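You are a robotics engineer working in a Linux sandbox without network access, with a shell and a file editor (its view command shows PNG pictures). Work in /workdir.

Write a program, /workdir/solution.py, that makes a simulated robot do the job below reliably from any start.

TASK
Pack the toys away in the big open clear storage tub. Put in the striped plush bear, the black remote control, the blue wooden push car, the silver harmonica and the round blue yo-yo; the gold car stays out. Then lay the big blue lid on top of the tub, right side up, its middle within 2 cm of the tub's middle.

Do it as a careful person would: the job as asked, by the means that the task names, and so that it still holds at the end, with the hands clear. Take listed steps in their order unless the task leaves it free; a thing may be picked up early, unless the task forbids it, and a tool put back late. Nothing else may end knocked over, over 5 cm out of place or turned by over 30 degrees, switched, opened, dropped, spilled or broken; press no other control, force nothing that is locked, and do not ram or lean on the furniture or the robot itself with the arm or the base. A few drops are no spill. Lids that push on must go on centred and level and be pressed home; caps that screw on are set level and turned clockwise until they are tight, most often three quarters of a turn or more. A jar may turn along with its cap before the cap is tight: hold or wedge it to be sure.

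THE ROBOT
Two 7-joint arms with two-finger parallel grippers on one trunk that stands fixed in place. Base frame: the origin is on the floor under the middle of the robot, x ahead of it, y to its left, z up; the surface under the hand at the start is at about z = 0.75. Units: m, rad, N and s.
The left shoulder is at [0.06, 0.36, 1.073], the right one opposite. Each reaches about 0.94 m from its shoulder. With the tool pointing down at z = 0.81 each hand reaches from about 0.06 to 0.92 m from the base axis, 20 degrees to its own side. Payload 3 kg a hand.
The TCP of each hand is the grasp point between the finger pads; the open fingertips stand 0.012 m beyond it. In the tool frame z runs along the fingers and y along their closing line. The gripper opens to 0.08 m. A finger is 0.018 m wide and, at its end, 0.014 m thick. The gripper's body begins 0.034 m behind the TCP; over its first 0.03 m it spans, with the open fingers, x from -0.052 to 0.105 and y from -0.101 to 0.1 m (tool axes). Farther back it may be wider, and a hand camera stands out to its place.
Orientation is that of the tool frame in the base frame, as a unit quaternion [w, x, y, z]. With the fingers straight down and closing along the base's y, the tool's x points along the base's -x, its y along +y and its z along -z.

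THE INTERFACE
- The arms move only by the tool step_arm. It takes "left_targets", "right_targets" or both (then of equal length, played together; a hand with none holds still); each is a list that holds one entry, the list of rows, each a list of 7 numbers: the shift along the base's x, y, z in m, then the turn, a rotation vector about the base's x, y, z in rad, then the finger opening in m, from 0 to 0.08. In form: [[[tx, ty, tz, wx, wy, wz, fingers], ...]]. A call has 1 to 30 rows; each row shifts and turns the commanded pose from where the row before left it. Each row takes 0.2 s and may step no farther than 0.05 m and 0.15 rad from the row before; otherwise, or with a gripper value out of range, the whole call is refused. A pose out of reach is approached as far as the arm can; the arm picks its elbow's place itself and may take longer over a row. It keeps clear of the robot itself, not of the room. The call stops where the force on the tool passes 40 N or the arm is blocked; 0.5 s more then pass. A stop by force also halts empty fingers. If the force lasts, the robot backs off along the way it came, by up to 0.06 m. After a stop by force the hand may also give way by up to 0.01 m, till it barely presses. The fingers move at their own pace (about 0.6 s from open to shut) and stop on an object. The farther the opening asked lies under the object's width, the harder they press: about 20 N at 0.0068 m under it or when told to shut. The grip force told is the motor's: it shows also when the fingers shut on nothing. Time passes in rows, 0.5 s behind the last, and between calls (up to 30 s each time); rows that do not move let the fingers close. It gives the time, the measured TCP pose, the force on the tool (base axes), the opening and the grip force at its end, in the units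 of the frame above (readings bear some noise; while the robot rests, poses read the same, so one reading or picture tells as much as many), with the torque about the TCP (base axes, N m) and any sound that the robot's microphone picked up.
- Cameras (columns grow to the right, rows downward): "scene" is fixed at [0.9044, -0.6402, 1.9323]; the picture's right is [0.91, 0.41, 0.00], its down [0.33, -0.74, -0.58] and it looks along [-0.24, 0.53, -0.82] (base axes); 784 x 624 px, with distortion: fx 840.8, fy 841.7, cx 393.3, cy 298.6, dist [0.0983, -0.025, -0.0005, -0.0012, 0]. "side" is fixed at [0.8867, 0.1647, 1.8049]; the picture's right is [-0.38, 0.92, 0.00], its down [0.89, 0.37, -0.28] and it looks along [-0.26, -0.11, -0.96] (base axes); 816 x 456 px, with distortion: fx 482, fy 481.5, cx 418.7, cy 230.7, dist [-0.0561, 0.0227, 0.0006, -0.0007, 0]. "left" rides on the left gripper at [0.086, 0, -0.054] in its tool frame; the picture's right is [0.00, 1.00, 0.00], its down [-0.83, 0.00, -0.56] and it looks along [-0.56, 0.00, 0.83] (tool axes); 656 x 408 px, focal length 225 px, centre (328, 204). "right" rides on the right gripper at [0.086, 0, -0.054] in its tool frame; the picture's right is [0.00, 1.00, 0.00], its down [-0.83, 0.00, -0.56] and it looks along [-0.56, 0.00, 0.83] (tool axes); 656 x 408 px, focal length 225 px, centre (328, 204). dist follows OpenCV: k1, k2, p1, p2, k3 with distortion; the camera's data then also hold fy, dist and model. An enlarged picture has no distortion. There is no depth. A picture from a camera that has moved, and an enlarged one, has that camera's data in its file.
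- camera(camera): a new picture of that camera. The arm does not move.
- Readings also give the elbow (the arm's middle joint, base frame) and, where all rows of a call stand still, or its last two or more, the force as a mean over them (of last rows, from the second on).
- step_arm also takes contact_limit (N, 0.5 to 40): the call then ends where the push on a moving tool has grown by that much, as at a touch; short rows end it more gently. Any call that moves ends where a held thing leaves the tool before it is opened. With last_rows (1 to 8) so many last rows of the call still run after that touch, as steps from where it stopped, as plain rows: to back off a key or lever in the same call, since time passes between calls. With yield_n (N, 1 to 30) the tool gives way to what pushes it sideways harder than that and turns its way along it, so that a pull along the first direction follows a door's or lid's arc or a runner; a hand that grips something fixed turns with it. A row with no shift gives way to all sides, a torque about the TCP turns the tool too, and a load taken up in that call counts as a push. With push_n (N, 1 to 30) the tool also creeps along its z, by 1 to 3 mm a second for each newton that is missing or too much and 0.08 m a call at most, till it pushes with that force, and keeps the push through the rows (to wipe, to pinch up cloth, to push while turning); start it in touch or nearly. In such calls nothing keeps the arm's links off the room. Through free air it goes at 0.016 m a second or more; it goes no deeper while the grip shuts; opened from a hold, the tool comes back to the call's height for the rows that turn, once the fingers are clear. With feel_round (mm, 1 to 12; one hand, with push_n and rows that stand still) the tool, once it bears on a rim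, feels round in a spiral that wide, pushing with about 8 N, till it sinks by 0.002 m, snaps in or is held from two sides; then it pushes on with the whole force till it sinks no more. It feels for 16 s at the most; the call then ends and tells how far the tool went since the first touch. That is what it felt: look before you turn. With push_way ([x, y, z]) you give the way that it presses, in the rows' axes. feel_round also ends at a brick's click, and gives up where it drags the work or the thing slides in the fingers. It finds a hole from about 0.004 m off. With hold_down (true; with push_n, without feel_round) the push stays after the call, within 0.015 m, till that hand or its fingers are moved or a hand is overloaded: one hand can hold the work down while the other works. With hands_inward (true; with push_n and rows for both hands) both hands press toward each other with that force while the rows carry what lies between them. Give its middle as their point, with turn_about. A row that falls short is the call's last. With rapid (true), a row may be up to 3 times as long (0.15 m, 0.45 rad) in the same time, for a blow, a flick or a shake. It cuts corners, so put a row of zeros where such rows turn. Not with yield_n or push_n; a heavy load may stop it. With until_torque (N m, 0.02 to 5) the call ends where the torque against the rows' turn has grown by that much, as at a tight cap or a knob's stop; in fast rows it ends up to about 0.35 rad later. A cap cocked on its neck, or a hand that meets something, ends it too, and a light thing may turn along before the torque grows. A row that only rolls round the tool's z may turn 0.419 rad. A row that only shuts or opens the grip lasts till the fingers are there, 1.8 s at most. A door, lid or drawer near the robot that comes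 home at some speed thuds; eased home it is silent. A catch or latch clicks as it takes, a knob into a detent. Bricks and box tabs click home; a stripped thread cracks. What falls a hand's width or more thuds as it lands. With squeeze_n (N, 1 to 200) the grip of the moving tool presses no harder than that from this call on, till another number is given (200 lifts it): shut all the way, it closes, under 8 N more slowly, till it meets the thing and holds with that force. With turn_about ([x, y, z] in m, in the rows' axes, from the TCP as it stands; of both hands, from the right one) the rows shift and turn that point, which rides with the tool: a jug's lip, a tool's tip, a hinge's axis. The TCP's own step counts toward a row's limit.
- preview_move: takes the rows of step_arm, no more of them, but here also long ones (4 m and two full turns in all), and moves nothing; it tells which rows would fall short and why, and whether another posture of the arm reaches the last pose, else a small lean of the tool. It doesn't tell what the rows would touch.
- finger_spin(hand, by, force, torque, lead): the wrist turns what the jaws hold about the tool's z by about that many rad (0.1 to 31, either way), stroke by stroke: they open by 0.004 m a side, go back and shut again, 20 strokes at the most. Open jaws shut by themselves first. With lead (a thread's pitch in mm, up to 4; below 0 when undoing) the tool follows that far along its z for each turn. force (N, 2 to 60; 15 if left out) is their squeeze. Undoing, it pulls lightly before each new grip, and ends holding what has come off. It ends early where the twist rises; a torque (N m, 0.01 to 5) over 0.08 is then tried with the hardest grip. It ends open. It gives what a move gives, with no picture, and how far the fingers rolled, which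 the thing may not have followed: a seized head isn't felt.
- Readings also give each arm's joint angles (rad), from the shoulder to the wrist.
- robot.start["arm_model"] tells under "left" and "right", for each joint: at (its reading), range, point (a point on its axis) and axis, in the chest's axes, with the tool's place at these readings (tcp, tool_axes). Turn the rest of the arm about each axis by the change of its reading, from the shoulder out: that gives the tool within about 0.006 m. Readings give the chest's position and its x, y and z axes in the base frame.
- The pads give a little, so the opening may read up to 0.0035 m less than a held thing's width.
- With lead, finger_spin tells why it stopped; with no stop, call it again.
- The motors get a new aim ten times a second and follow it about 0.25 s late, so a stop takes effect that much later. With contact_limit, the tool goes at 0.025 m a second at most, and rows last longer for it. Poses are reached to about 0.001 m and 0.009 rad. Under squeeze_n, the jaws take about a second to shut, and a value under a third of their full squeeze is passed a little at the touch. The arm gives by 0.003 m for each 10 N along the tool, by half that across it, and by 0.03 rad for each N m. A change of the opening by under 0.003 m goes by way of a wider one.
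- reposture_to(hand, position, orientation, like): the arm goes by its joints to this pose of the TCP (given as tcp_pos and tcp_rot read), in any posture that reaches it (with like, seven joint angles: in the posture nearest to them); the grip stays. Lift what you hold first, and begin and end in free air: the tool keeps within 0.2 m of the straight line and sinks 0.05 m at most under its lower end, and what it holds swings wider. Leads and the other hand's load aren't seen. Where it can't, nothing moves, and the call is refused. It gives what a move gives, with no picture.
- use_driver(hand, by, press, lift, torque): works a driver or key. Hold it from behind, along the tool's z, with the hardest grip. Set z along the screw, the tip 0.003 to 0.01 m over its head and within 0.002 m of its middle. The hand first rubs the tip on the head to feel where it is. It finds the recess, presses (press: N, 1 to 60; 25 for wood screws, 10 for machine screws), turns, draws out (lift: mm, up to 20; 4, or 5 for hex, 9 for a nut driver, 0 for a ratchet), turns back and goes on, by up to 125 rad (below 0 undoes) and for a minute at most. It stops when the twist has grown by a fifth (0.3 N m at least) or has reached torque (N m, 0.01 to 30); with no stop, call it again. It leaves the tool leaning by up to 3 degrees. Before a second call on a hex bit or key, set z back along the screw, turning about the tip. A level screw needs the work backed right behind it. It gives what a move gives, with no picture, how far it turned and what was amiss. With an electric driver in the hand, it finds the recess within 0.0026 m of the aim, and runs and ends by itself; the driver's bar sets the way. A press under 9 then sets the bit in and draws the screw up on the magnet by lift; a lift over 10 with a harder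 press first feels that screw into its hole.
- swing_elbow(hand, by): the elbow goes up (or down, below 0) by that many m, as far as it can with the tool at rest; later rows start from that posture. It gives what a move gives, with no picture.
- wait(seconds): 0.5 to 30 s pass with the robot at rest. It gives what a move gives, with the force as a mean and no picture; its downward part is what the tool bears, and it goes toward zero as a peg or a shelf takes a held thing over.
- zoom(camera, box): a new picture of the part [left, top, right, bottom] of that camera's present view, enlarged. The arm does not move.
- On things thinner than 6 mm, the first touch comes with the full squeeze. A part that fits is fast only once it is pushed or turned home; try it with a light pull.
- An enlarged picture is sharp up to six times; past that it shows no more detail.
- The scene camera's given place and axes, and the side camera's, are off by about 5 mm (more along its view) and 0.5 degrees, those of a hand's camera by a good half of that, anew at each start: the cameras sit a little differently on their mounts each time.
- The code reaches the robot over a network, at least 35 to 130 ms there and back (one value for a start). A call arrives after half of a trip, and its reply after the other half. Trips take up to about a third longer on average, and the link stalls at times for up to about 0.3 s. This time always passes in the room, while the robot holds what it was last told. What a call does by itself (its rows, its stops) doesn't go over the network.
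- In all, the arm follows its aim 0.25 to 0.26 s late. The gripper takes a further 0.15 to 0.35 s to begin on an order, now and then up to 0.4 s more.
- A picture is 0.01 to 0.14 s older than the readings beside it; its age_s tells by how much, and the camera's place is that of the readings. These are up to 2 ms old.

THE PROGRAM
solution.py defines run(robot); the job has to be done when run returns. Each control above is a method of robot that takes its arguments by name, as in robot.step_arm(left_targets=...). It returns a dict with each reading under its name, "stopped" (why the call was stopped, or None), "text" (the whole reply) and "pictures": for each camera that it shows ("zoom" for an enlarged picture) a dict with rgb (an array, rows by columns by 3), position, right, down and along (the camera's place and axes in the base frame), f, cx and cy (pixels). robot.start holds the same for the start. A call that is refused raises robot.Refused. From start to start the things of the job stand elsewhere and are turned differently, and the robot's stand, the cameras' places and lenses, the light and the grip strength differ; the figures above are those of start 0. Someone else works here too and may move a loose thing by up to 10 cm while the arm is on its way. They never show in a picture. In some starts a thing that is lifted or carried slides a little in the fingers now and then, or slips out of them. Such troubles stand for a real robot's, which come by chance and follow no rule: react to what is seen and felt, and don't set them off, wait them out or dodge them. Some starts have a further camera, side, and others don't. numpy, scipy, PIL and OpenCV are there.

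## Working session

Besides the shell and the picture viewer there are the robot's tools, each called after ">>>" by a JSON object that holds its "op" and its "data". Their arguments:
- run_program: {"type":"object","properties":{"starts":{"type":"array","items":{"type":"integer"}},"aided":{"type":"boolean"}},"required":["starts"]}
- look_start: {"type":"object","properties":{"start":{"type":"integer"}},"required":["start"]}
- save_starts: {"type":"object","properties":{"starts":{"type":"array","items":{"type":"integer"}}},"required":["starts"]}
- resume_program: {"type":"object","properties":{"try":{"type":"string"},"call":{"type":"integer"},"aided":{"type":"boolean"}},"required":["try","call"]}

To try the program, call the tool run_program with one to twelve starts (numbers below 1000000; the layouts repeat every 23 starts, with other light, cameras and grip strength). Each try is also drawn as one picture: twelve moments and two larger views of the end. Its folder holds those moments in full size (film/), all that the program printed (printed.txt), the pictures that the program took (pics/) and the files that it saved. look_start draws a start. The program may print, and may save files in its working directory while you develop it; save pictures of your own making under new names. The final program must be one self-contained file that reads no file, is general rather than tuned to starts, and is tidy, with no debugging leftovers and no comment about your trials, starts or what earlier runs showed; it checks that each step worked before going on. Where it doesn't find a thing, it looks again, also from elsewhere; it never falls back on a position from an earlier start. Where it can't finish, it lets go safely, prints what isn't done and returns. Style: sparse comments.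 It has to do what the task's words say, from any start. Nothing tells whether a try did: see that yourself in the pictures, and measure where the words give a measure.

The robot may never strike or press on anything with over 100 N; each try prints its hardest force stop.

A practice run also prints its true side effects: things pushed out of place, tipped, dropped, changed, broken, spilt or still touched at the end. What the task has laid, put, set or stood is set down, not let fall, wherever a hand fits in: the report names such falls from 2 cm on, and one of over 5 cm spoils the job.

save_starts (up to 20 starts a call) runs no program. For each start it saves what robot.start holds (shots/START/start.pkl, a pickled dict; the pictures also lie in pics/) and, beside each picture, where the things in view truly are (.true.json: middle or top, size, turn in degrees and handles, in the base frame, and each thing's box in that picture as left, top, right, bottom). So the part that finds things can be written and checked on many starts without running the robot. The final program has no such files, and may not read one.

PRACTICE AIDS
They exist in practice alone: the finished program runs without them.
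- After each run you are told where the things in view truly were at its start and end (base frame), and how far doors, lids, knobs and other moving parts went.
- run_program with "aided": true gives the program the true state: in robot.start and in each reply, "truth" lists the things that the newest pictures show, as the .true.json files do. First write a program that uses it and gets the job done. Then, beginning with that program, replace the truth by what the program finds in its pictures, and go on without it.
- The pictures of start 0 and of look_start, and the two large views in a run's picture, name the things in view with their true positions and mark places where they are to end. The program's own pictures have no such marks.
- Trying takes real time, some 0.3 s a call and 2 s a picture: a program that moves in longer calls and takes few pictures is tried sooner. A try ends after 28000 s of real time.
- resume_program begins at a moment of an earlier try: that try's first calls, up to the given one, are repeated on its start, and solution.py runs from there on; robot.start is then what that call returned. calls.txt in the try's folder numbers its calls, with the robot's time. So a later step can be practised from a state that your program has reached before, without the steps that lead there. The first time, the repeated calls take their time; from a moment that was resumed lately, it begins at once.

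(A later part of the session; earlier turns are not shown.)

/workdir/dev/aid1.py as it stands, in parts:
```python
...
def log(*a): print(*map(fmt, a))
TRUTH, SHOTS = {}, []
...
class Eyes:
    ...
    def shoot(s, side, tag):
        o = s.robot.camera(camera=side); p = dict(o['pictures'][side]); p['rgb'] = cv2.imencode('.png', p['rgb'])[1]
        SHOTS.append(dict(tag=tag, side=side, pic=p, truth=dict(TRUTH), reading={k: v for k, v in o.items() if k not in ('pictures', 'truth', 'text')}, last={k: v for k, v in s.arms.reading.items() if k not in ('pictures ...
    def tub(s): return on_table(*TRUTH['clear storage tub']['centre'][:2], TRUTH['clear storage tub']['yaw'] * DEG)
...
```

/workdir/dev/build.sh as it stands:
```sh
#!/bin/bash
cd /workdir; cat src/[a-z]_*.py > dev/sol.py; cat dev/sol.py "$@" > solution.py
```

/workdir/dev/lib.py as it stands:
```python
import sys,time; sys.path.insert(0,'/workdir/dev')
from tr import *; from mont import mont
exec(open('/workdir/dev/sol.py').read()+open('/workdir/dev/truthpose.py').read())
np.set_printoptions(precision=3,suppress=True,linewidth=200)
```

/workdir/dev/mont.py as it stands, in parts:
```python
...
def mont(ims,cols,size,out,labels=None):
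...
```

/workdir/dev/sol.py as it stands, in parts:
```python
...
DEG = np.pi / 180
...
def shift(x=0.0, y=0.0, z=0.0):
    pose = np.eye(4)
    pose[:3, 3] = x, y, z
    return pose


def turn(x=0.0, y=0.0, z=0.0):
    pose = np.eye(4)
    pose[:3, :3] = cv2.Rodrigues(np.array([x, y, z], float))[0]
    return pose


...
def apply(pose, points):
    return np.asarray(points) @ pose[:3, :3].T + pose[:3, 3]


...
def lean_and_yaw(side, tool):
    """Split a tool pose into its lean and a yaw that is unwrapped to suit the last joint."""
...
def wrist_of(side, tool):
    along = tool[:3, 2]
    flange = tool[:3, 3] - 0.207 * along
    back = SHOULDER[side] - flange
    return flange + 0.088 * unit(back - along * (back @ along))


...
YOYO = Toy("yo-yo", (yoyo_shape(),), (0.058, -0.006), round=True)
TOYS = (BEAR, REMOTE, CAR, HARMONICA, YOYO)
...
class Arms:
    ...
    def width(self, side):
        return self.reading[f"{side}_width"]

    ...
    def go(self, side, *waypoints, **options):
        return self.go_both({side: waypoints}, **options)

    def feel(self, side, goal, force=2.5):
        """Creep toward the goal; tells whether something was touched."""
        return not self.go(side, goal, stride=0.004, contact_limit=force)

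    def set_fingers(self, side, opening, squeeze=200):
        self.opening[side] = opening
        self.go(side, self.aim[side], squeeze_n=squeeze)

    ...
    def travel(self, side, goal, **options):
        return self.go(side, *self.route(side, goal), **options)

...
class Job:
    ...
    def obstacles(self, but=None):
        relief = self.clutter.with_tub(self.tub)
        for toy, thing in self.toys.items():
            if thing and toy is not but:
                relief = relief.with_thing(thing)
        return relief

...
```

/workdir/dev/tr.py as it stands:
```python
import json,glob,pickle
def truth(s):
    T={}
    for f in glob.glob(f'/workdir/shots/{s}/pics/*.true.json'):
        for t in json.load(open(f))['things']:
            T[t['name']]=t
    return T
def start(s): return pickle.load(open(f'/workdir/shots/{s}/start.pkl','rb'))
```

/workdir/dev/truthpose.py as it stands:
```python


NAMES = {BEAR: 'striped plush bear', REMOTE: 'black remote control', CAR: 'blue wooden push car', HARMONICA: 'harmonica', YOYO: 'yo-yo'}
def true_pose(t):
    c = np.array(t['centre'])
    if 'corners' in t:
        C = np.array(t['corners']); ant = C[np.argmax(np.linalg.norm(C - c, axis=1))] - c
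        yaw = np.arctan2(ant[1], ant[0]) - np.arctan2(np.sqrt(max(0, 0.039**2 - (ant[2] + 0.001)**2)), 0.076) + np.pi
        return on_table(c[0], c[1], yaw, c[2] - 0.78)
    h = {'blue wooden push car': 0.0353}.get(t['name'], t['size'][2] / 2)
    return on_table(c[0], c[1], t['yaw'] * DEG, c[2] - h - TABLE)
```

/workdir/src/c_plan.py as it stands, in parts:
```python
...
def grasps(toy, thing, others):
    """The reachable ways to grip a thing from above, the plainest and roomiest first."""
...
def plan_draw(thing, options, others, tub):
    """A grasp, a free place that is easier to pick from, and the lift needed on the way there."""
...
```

View /workdir/v/a.png

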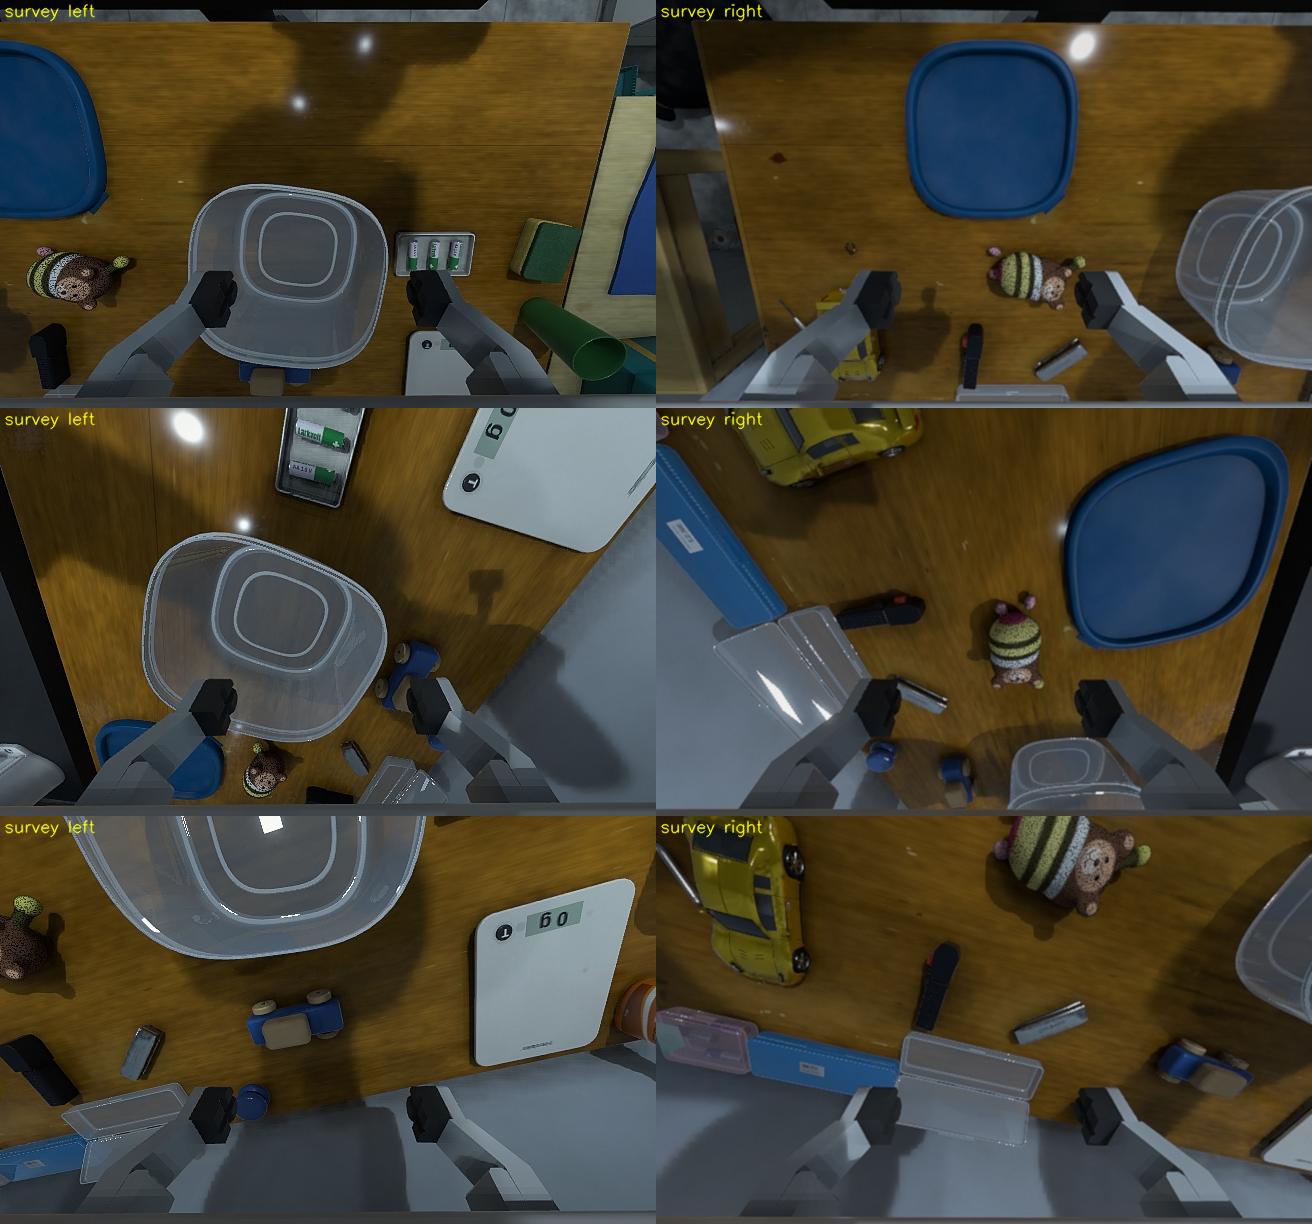

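```bash
cd /workdir; cat > /tmp/v2.py <<'E'
import sys; sys.path.insert(0,'/workdir/dev')
from lib import *
for r,s0 in(('008_start16',16),('008_start0',0)):
  S=pickle.load(open(f'runs/{r}/shots.pkl','rb')); M=start(s0)['arm_model']
  for s in S:
    if s['tag'].startswith(('hover','survey')): continue
    h=s['side']; L=s['last']; q=np.array(L[h+'_joint angles']); m=M[h]
    T=np.eye(4); P=[];A=[]
    for a,p,q0,qq in zip(np.array(m['axis']),np.array(m['point']),m['at'],q):
        P.append(apply(T,p)+[0,0,1.073]);A.append(T[:3,:3]@a); T=T@shift(*p)@turn(*a*(qq-q0))@shift(*-p)
    pose=shift(*L[h+'_tcp_pos']); pose[:3,:3]=Rotation.from_quat(np.roll(L[h+'_tcp_rot'],-1)).as_matrix()
    l,y,tw=lean_and_yaw(h,pose)
    print(s['tag'][:12].ljust(12),h[0],q.round(2),'tw %.2f lean %2.0f'%(tw,np.linalg.norm(l)/DEG),'wr',P[5],P[5]-wrist_of(h,pose),'a6z %.2f'%A[5][2])
for s in range(23):
    T=truth(s); t=T['clear storage tub']
    print(s,'tub',t['centre'][:2],' '.join('%s %.2f,%.2f r%.3f'%(n.split()[-1][:4],*T[n]['centre'][:2],min(np.hypot(T[n]['centre'][0]-.06,T[n]['centre'][1]-k*.36) for k in(1,-1))) for n in NAMES.values()))
E
python3 /tmp/v2.py
```

```text
down plush b l [ 0.58  1.    0.28  1.29 -0.3   0.89 -0.79] tw -0.15 lean  0 wr [ 0.535 -0.091  0.995] [0.01  0.008 0.001] a6z -0.00
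carry plush  l [ 0.29  0.13 -0.11  2.38 -1.07  0.02 -0.46] tw -0.62 lean 36 wr [0.469 0.284 1.115] [0.045 0.053 0.027] a6z 0.53
inspect      l [ 0.24 -0.06  0.06  2.19  0.    1.   -1.41] tw -0.63 lean  0 wr [0.473 0.233 1.258] [ 0. -0. -0.] a6z 0.00
down remote  r [ 0.16  0.96 -0.03  1.38  0.04  0.8  -2.92] tw 2.12 lean  0 wr [ 0.693 -0.272  0.979] [-0.     0.002  0.   ] a6z -0.00
carry remote r [ 0.95  0.75 -0.14  1.21  0.1   1.19 -0.63] tw -0.21 lean  0 wr [0.493 0.141 1.178] [-0.003  0.003 -0.001] a6z -0.00
inspect      r [ 0.94  0.62 -0.16  1.24  0.1   1.29 -0.65] tw -0.18 lean  0 wr [0.491 0.115 1.258] [-0.003  0.003  0.001] a6z -0.00
down push ca l [ 0.15  0.99  0.22  1.26 -0.23  0.92 -2.78] tw -2.11 lean  0 wr [0.694 0.17  1.012] [ 0.003  0.009 -0.   ] a6z -0.00
carry push c l [ 0.01 -0.09  0.33  2.45  0.04  0.77 -2.97] tw -2.15 lean  0 wr [0.419 0.227 1.178] [-0.001 -0.003  0.   ] a6z -0.00
inspect      l [-0.01 -0.    0.33  2.13  0.    1.01 -2.96] tw -2.17 lean  0 wr [0.487 0.218 1.256] [ 0.    -0.001 -0.   ] a6z -0.00
down harmoni r [ 0.58  1.11 -0.34  1.17  0.38  0.92 -2.06] tw 1.11 lean  0 wr [ 0.682 -0.114  0.975] [-0.004  0.015  0.   ] a6z 0.00
inspect      r [ 1.01  0.68 -0.3   1.15  0.19  1.33 -1.52] tw 0.65 lean  0 wr [0.5   0.122 1.258] [-0.006  0.006  0.001] a6z -0.00
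down harmoni r [ 0.54  1.2  -0.3   0.97  0.34  1.   -2.01] tw 1.09 lean  0 wr [ 0.699 -0.1    0.974] [-0.003  0.011 -0.   ] a6z 0.00
carry harmon r [ 1.12  0.89 -0.43  1.04  0.34  1.27 -0.7 ] tw -0.23 lean  0 wr [0.489 0.171 1.175] [-0.009  0.009 -0.   ] a6z -0.00
inspect      r [ 1.14  0.66 -0.46  1.23  0.28  1.32 -0.74] tw -0.18 lean  0 wr [0.487 0.12  1.257] [-0.009  0.009 -0.   ] a6z -0.00
down yo-yo   l [ 0.27  1.45  0.28  0.63 -0.88  0.51 -2.52] tw -2.23 lean 40 wr [0.714 0.106 0.924] [0.013 0.018 0.01 ] a6z 0.47
drawn yo-yo  l [ 0.47  1.02  0.19  1.16 -0.99  0.56 -2.12] tw -2.04 lean 39 wr [ 0.625 -0.01   1.021] [0.028 0.021 0.021] a6z 0.59
down yo-yo   l [ 0.27  1.45  0.23  0.64 -0.76  0.47 -2.37] tw -2.04 lean 39 wr [0.717 0.119 0.916] [0.011 0.018 0.009] a6z 0.42
drawn yo-yo  l [ 0.5   0.92  0.09  1.34 -0.93  0.45 -1.89] tw -1.85 lean 38 wr [0.611 0.012 1.025] [0.031 0.024 0.022] a6z 0.58
down plush b r [ 0.25  0.7   0.09  1.87 -0.22  0.45 -1.06] tw 0.45 lean  8 wr [ 0.575 -0.186  0.983] [ 0.006 -0.011  0.001] a6z -0.07
carry plush  r [ 0.94  0.81 -0.04  1.22 -0.73  1.03  0.07] tw -0.38 lean 38 wr [0.468 0.167 1.136] [ 0.019 -0.01   0.016] a6z -0.62
inspect      r [ 0.71  0.76  0.25  1.02 -0.18  1.38 -0.28] tw -0.44 lean  0 wr [0.503 0.14  1.256] [ 0.004 -0.004 -0.001] a6z -0.00
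down remote  r [ 0.12  0.98  0.19  1.36 -0.22  0.82 -1.56] tw 0.89 lean  0 wr [ 0.682 -0.201  0.979] [ 0.003 -0.01   0.001] a6z -0.00
carry remote r [ 0.73  0.83  0.23  1.09 -0.18  1.24 -0.27] tw -0.44 lean  0 wr [0.503 0.152 1.176] [ 0.005 -0.004 -0.001] a6z -0.00
inspect      r [ 0.72  0.76  0.24  1.   -0.17  1.39 -0.28] tw -0.44 lean  0 wr [0.504 0.14  1.256] [ 0.005 -0.004 -0.   ] a6z -0.00
down push ca l [ 0.04  1.04 -0.09  1.13  0.09  0.97 -1.42] tw -0.59 lean  0 wr [0.738 0.371 1.012] [ 0.    -0.003  0.   ] a6z -0.00
carry push c l [ 0.38 -0.1  -0.13  2.46 -0.01  0.78 -0.11] tw 0.67 lean  0 wr [0.428 0.268 1.179] [0.    0.001 0.   ] a6z -0.01
inspect      l [ 0.36 -0.1  -0.09  2.24 -0.01  1.   -0.09] tw 0.68 lean  0 wr [0.463 0.253 1.259] [0.    0.001 0.   ] a6z 0.00
down harmoni l [ 0.52  0.96 -0.04  1.38  0.05  0.8   0.23] tw 1.04 lean  0 wr [0.621 0.054 0.976] [-0.001 -0.001  0.001] a6z -0.00
down harmoni l [ 0.5   1.16 -0.04  1.05  0.    0.79  0.25] tw 1.02 lean  8 wr [0.662 0.045 0.96 ] [-0.001 -0.001 -0.001] a6z 0.03
carry harmon l [ 0.12  0.1   0.18  2.21  0.14  0.98 -1.72] tw -0.81 lean 11 wr [0.494 0.229 1.185] [-0.002 -0.008  0.001] a6z -0.12
inspect      l [ 0.07 -0.06  0.16  2.19  0.01  1.   -1.7 ] tw -0.91 lean  0 wr [0.48  0.258 1.257] [-0.001 -0.001 -0.   ] a6z -0.00
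down yo-yo   l [ 0.2   1.    0.03  1.25 -0.13  1.   -0.6 ] tw 0.10 lean  8 wr [0.705 0.218 0.993] [0.002 0.006 0.   ] a6z 0.08
carry yo-yo  l [ 0.1   0.04  0.09  2.35 -0.5   0.63 -1.36] tw -1.01 lean 19 wr [0.471 0.281 1.161] [0.012 0.027 0.01 ] a6z 0.33
inspect      l [ 0.11 -0.06  0.13  2.2   0.    1.   -1.71] tw -0.92 lean  0 wr [0.479 0.258 1.257] [ 0.    -0.001  0.   ] a6z 0.00
lid top      l [0.53 0.42 0.3  1.76 0.13 1.22 0.76] tw 1.64 lean 19 wr [ 0.46  -0.039  1.187] [-0.005 -0.005  0.002] a6z -0.22
lid hover    l [ 0.51  0.26  0.23  2.41 -0.12  0.48  0.85] tw 1.54 lean  0 wr [0.362 0.085 1.053] [0.006 0.006 0.   ] a6z -0.00
lid carry    l [ 0.05  0.26 -0.03  2.22  0.18  0.7  -0.48] tw 0.47 lean  7 wr [0.522 0.347 1.105] [ 0.001 -0.011  0.002] a6z -0.10
lid watch    r [ 0.62  0.19  0.05  1.94  0.23  0.82 -0.88] tw -0.09 lean 16 wr [ 0.461 -0.046  1.234] [-0.008  0.011  0.002] a6z 0.21
lid after    r [ 0.62  0.19  0.05  1.94  0.24  0.82 -0.88] tw -0.09 lean 16 wr [ 0.46  -0.046  1.234] [-0.008  0.011  0.002] a6z 0.21
inspect      l [ 0.17 -0.11  0.09  2.25  0.01  1.   -0.11] tw 0.68 lean  0 wr [0.462 0.252 1.258] [ 0. -0. -0.] a6z -0.00
0 tub [0.562, 0.225] bear 0.68,-0.14 r0.657 cont 0.77,-0.19 r0.732 car 0.81,0.37 r0.752 harm 0.70,0.01 r0.725 yo-y 0.77,0.21 r0.726
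1 tub [0.524, 0.132] bear 0.61,-0.13 r0.594 cont 0.82,-0.16 r0.782 car 0.94,0.32 r0.880 harm 0.72,0.02 r0.745 yo-y 0.90,0.17 r0.863
2 tub [0.49, 0.112] bear 0.60,-0.15 r0.581 cont 0.70,-0.26 r0.644 car 0.58,0.29 r0.528 harm 0.68,0.06 r0.688 yo-y 0.67,0.16 r0.641
3 tub [0.567, 0.218] bear 0.71,-0.24 r0.666 cont 0.72,-0.07 r0.725 car 0.86,0.32 r0.805 harm 0.84,-0.10 r0.821 yo-y 0.88,0.03 r0.883
4 tub [0.473, 0.134] bear 0.64,-0.21 r0.601 cont 0.86,-0.03 r0.863 car 0.74,0.20 r0.696 harm 0.85,0.08 r0.841 yo-y 0.71,0.04 r0.729
5 tub [0.513, 0.163] bear 0.65,-0.08 r0.649 cont 0.64,-0.25 r0.593 car 0.78,0.27 r0.723 harm 0.83,0.04 r0.835 yo-y 0.77,0.15 r0.745
6 tub [0.47, 0.224] bear 0.60,-0.13 r0.589 cont 0.74,-0.23 r0.693 car 0.72,0.31 r0.660 harm 0.71,0.01 r0.743 yo-y 0.87,0.03 r0.873
7 tub [0.57, 0.151] bear 0.64,-0.21 r0.599 cont 0.77,-0.18 r0.733 car 0.74,0.35 r0.682 harm 0.88,0.03 r0.888 yo-y 0.88,0.13 r0.856
8 tub [0.49, 0.226] bear 0.59,-0.21 r0.550 cont 0.76,-0.20 r0.717 car 0.85,0.36 r0.787 harm 0.68,0.05 r0.690 yo-y 0.86,0.08 r0.849
9 tub [0.453, 0.13] bear 0.68,-0.04 r0.694 cont 0.65,-0.29 r0.595 car 0.68,0.14 r0.655 harm 0.83,0.08 r0.823 yo-y 0.79,0.27 r0.737
10 tub [0.525, 0.224] bear 0.59,-0.16 r0.570 cont 0.81,-0.13 r0.780 car 0.93,0.16 r0.896 harm 0.83,0.09 r0.820 yo-y 0.79,0.25 r0.740
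11 tub [0.486, 0.017] bear 0.61,-0.37 r0.549 cont 0.74,-0.20 r0.697 car 0.62,0.27 r0.568 harm 0.86,0.01 r0.872 yo-y 0.78,0.08 r0.771
12 tub [0.565, 0.298] bear 0.67,-0.04 r0.684 cont 0.82,-0.05 r0.825 car 0.82,0.41 r0.765 harm 0.73,0.12 r0.714 yo-y 0.80,0.07 r0.798
13 tub [0.56, 0.133] bear 0.61,-0.16 r0.589 cont 0.77,-0.14 r0.745 car 0.88,0.14 r0.848 harm 0.81,0.01 r0.824 yo-y 0.86,0.27 r0.801
14 tub [0.49, 0.182] bear 0.61,-0.27 r0.556 cont 0.69,-0.08 r0.687 car 0.72,0.07 r0.721 harm 0.57,-0.08 r0.581 yo-y 0.82,0.27 r0.771
15 tub [0.528, 0.23] bear 0.66,0.01 r0.692 cont 0.80,-0.19 r0.756 car 0.92,0.14 r0.891 harm 0.72,0.17 r0.685 yo-y 0.87,-0.04 r0.870
16 tub [0.556, 0.192] bear 0.59,-0.16 r0.563 cont 0.76,-0.26 r0.703 car 0.77,0.15 r0.744 harm 0.77,-0.10 r0.755 yo-y 0.90,0.03 r0.898
17 tub [0.49, 0.078] bear 0.60,-0.21 r0.565 cont 0.76,-0.18 r0.721 car 0.72,0.20 r0.677 harm 0.88,-0.02 r0.888 yo-y 0.88,0.12 r0.854
18 tub [0.471, 0.121] bear 0.65,-0.15 r0.621 cont 0.77,-0.35 r0.711 car 0.90,0.23 r0.850 harm 0.88,0.05 r0.874 yo-y 0.70,0.21 r0.658
19 tub [0.454, 0.13] bear 0.61,-0.28 r0.555 cont 0.74,-0.23 r0.695 car 0.63,0.07 r0.636 harm 0.62,-0.09 r0.623 yo-y 0.85,-0.01 r0.868
20 tub [0.487, 0.186] bear 0.50,-0.37 r0.442 cont 0.71,-0.09 r0.706 car 0.85,0.38 r0.792 harm 0.69,0.05 r0.701 yo-y 0.88,0.13 r0.846
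21 tub [0.543, 0.144] bear 0.61,-0.20 r0.570 cont 0.76,-0.23 r0.713 car 0.77,0.29 r0.712 harm 0.57,-0.08 r0.584 yo-y 0.87,-0.01 r0.887
22 tub [0.482, 0.014] bear 0.54,-0.24 r0.498 cont 0.70,-0.38 r0.643 car 0.64,0.30 r0.582 harm 0.77,-0.02 r0.787 yo-y 0.92,-0.11 r0.893
```

```bash
cd /workdir; sed -n '1,3p;95,125p' runs/008_start16/calls.txt | cut -c1-150; grep -n -i "yo" runs/008_start16/printed.txt | cut -c1-260
```

```text
1 2.2 s step_arm
2 2.2 s camera
3 2.3 s camera
95 223.2 s step_arm
96 225.5 s step_arm
97 225.6 s camera
98 231.1 s step_arm
99 231.2 s camera
100 232.1 s step_arm
101 236.1 s step_arm
102 236.1 s camera
103 237.7 s step_arm
104 242.6 s step_arm
105 244.8 s step_arm
106 246.3 s step_arm
107 248.7 s step_arm
108 248.7 s camera
109 255.6 s step_arm
110 257.9 s step_arm
33:yo-yo plan None draw (left 9.458 [-0.106 -0.131  0.   ] 0.030) Grip(x=0.016, z=0.03, width=0.055, angle=0.0, firm=False) [ -1.283 -38.687]
42:yo-yo plan None draw (left 7.614 [-0.134 -0.129  0.   ] 0.029) Grip(x=0.016, z=0.03, width=0.055, angle=0.0, firm=False) [ -1.989 -37.948]
46:Not done: no way to grip the yo-yo
```

```bash
cd /workdir; cat > dev/e7.py <<'E'

def fk(robot, arms, h):
    m = MODEL[h]; q = np.array(arms.reading[h + '_joint angles']); T = np.eye(4); P = []; A = []
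    for a, p, q0, qq in zip(np.array(m['axis']), np.array(m['point']), m['at'], q):
        P.append(apply(T, p) + [0, 0, 1.073]); A.append(T[:3, :3] @ a); T = T @ shift(*p) @ turn(*a * (qq - q0)) @ shift(*-p)
    log('  q', q, 'wrist', P[5], 'a6', A[5], 'elbow', P[3])
MODEL = pickle.load(open('/workdir/shots/16/start.pkl', 'rb'))['arm_model']
def _run(robot):
    job = Job(robot); arms = job.arms; eyes = job.eyes
    robot.camera(camera='scene'); robot.camera(camera='left')
    job.tub = eyes.tub(); job.toys = {t: eyes.toy(t) for t in TOYS if NAMES[t] in TRUTH}
    toy = YOYO; thing = job.toys[toy]; others = job.obstacles(toy)
    options = grasps(toy, thing, others)
    for g in options[:8]: log(g.side, g.cost, g.grip.x, lean_and_yaw(g.side, g.tool)[0] / DEG, lean_and_yaw(g.side, g.tool)[2])
    grasp, move, lift = plan_draw(thing, options, others, job.tub); side = grasp.side
    arms.travel(side, shift(z=0.06) @ grasp.tool); fk(robot, arms, side)
    arms.reading = robot.swing_elbow(hand=side, by=0.1); print(arms.reading['text'][:300]); fk(robot, arms, side)
    log(arms.feel(side, grasp.tool, 4), arms.pose(side)[:3, 3] - grasp.tool[:3, 3]); fk(robot, arms, side)
    robot.camera(camera='scene')
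    if not arms.reading['stopped']:
        arms.set_fingers(side, 0.0, 8); log('width', arms.width(side))
        goal = shift(*move) @ grasp.tool
        if arms.go(side, shift(z=lift) @ grasp.tool, shift(z=lift) @ goal, stride=0.012): arms.feel(side, shift(z=-0.002) @ goal)
        fk(robot, arms, side); log('width', arms.width(side))
        arms.set_fingers(side, grasp.opening)
    arms.go(side, shift(z=0.1) @ arms.aim[side], stride=0.02)
    eyes.shoot(side, 'x'); log(TRUTH['yo-yo'])
E
dev/build.sh dev/truthpose.py dev/aid1.py dev/e7.py
```

```text
(no output)
```

>>> {"op": "resume_program", "data": {"try": "008_start16", "call": 97, "aided": true}}

```text
start 16: the program ran to its end; ended at 251 s after 12 calls; force stops 0; side effects: none; picture: runs/010_start16/film.png
truly, at the start (base frame, m): striped plush bear middle [0.587, -0.162, 0.78]; clear storage tub middle [0.556, 0.192, 0.804], turned 172.0 degrees; blue wooden push car middle [0.773, 0.149, 0.785], turned 87.0 degrees; black remote control middle [0.756, -0.26, 0.765], turned -6.0 degrees; yo-yo middle [0.896, 0.031, 0.768], turned 78.0 degrees; harmonica middle [0.768, -0.097, 0.76], turned 129.0 degrees; blue tub lid middle [0.37, -0.23, 0.757], turned -90.0 degrees; battery middle [0.56, 0.385, 0.761], turned 3.0 degrees; battery middle [0.56, 0.42, 0.761], turned 0.0 degrees; white battery tray middle [0.56, 0.42, 0.757], turned -90.0 degrees; battery middle [0.56, 0.455, 0.761], turned -3.0 degrees; orange forward key middle [0.722, -0.272, 0.767], slid to -0.0 (shut 0.0, open 0.002); black reverse key middle [0.753, -0.274, 0.766], slid to -0.0 (shut 0.0, open 0.002); front push car wheels middle [0.775, 0.187, 0.766], turned to 0.0 degrees (shut 0.0, open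 360.0); kitchen scale tare button middle [0.729, 0.42, 0.769], slid to -0.0 (shut 0.0, open 0.002); left car door middle [0.72, -0.437, 0.779], turned to 0.0 degrees (shut 0.0, open 60.0)
truly, at the end (base frame, m): striped plush bear middle [0.615, 0.204, 0.785]; clear storage tub middle [0.546, 0.21, 0.804], turned 174.0 degrees; blue wooden push car middle [0.491, 0.205, 0.789], turned 82.0 degrees; black remote control middle [0.546, 0.243, 0.769], turned -96.0 degrees; yo-yo middle [0.77, -0.061, 0.768], turned 72.0 degrees; harmonica middle [0.544, 0.239, 0.795], turned 84.0 degrees; blue tub lid middle [0.37, -0.23, 0.757], turned -90.0 degrees; clear pencil case middle [0.867, -0.186, 0.76], turned -90.0 degrees; clear pencil case lid middle [0.931, -0.186, 0.791], turned to 134.7 degrees (shut 0.0, open 110.0); rear push car wheels middle [0.485, 0.168, 0.77], turned to -88.9 degrees (shut 0.0, open 360.0); left front wheel middle [0.767, -0.433, 0.765], turned to 0.0 degrees (shut 0.0, open 360.0); blue pencil case lid middle [0.923, -0.397, 0.776], turned to -0.0 degrees (shut 0.0, open 110.0); left car door middle [0.72, -0.437, 0.779], turned to 0.0 degrees (shut 0.0, open 60.0); blue pencil case middle [0.924, -0.397, 0.759], turned -90.0 degrees; rear axle middle [0.663, -0.471, 0.765], turned to -0.0 degrees (shut 0.0, open 360.0); front push car wheels middle [0.496, 0.243, 0.77], turned to -86.7 degrees (shut 0.0, open 360.0)
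truly, parts that move: orange forward key slides from 0 (shut) to 2 (open) mm: -0 at the start, -0 to -0 on the way, -0 at the end; black reverse key slides from 0 (shut) to 2 (open) mm: -0 at the start, -0 to -0 on the way, -0 at the end; front push car wheels turns from 0 (shut) to 360 (open) degrees: 0 at the start, -86.7 to 0 on the way, -86.7 at the end; kitchen scale tare button slides from 0 (shut) to 2 (open) mm: -0 at the start, -0 to -0 on the way, -0 at the end; left car door turns from 0 (shut) to 60 (open) degrees: 0 at the start, 0 to 0 on the way, 0 at the end; clear pencil case lid turns from 0 (shut) to 110 (open) degrees: 134.7 at the start, 134.7 to 134.7 on the way, 134.7 at the end; rear axle turns from 0 (shut) to 360 (open) degrees: -0 at the start, -0 to -0 on the way, -0 at the end; rear push car wheels turns from 0 (shut) to 360 (open) degrees: -76.7 at the start, -88.9 to -76.7 on the way, -88.9 at the end
```

```bash
cd /workdir; cat $(ls -d runs/* | tail -1)/printed.txt | cut -c1-260
```

```text
left 5.935 0.016 [ -1.989 -37.948   0.   ] -2.050
left 7.535 0.016 [-26.448 -28.263   0.   ] -2.535
left 9.235 0.016 [-20.696 -31.869   0.   ] -2.583
left 11.354 0.016 [-11.743 -36.14    0.   ] -2.317
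left 12.315 0.016 [ -5.32  -38.341   0.   ] -2.365
left 13.544 0.016 [-18.232 -34.145   0.   ] -2.268
left 13.633 0.016 [ -8.773 -37.701   0.   ] -2.002
left 18.779 0.016 [  3.776 -46.383   0.   ] -2.109
  q [ 0.241  1.276  0.232  0.845 -0.794  0.469 -2.344] wrist [0.717 0.124 0.963] a6 [0.6   0.667 0.442] elbow [0.372 0.264 1.088]
clock: 232.6
left_tcp_pos: [0.8896, 0.0506, 0.8397]
left_tcp_rot: [0.011, 0.945, -0.026, 0.327]
left_contact_force: [-0.5, -0.8, -0.1]
left_moment: [0.04, 0.0, 0.03]
left_width: 0.0784
left_gripper_force: 0.1
left_joint angles: [0.309, 1.258, 0.094, 0.864, -0.609, 0.431, -2.405]
left_elbow: [0.3669,
  q [ 0.309  1.258  0.094  0.864 -0.609  0.431 -2.405] wrist [0.714 0.12  0.962] a6 [0.568 0.713 0.412] elbow [0.368 0.253 1.092]
False [ 0.002 -0.002  0.011]
  q [ 0.325  1.435  0.086  0.674 -0.595  0.426 -2.416] wrist [0.713 0.117 0.909] a6 [0.557 0.723 0.409] elbow [0.365 0.25  1.034]
   [call 7 t 239] clear storage tub moved [-0.005  0.011  0.   ] tilt 0
width 0.052
  q [ 0.665  1.094 -0.188  1.3   -0.742  0.255 -1.894] wrist [0.611 0.03  0.926] a6 [0.767 0.275 0.579] elbow [0.32  0.176 1.146]
width 0.052
{'centre': [0.77, -0.061, 0.768], 'yaw': 72.0, 'tilt': 0}
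cpu 0.510660052
                                                                                                                                                                                                                                                                    
```

```bash
cd /workdir; cat > /tmp/v1.py <<'E'
import sys; sys.path.insert(0,'/workdir/dev')
from lib import *
S=pickle.load(open('runs/008_start0/shots.pkl','rb'))
print([(i,s['tag']) for i,s in enumerate(S)])
sel=[S[i] for i in (10,11,12,14,15,16,22,23,27,29,30,31)]
ims=[cv2.imdecode(s['pic']['rgb'],1) for s in sel]
mont(ims,3,(656,408),'v/a.png',[s['tag']+' '+s['side'] for s in sel])
E
python3 /tmp/v1.py; grep -n -i "lid" runs/008_start0/printed.txt | cut -c1-200
```

```text
[(0, 'survey'), (1, 'survey'), (2, 'survey'), (3, 'survey'), (4, 'survey'), (5, 'survey'), (6, 'hover plush bear'), (7, 'down plush bear'), (8, 'carry plush bear'), (9, 'inspect'), (10, 'hover remote control'), (11, 'down remote control'), (12, 'carry remote control'), (13, 'inspect'), (14, 'hover push car'), (15, 'down push car'), (16, 'carry push car'), (17, 'inspect'), (18, 'hover harmonica'), (19, 'down harmonica'), (20, 'hover harmonica'), (21, 'down harmonica'), (22, 'carry harmonica'), (23, 'inspect'), (24, 'hover yo-yo'), (25, 'down yo-yo'), (26, 'carry yo-yo'), (27, 'inspect'), (28, 'lid top'), (29, 'lid hover'), (30, 'lid carry'), (31, 'lid watch'), (32, 'lid after'), (33, 'inspect')]
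38:lid left [-0.117  0.     0.017] 1
39:lid off [0.001 0.003] {'centre': [0.559, 0.222, 0.872], 'yaw': -111.0, 'tilt': 6}
40:lid down 0.869
```

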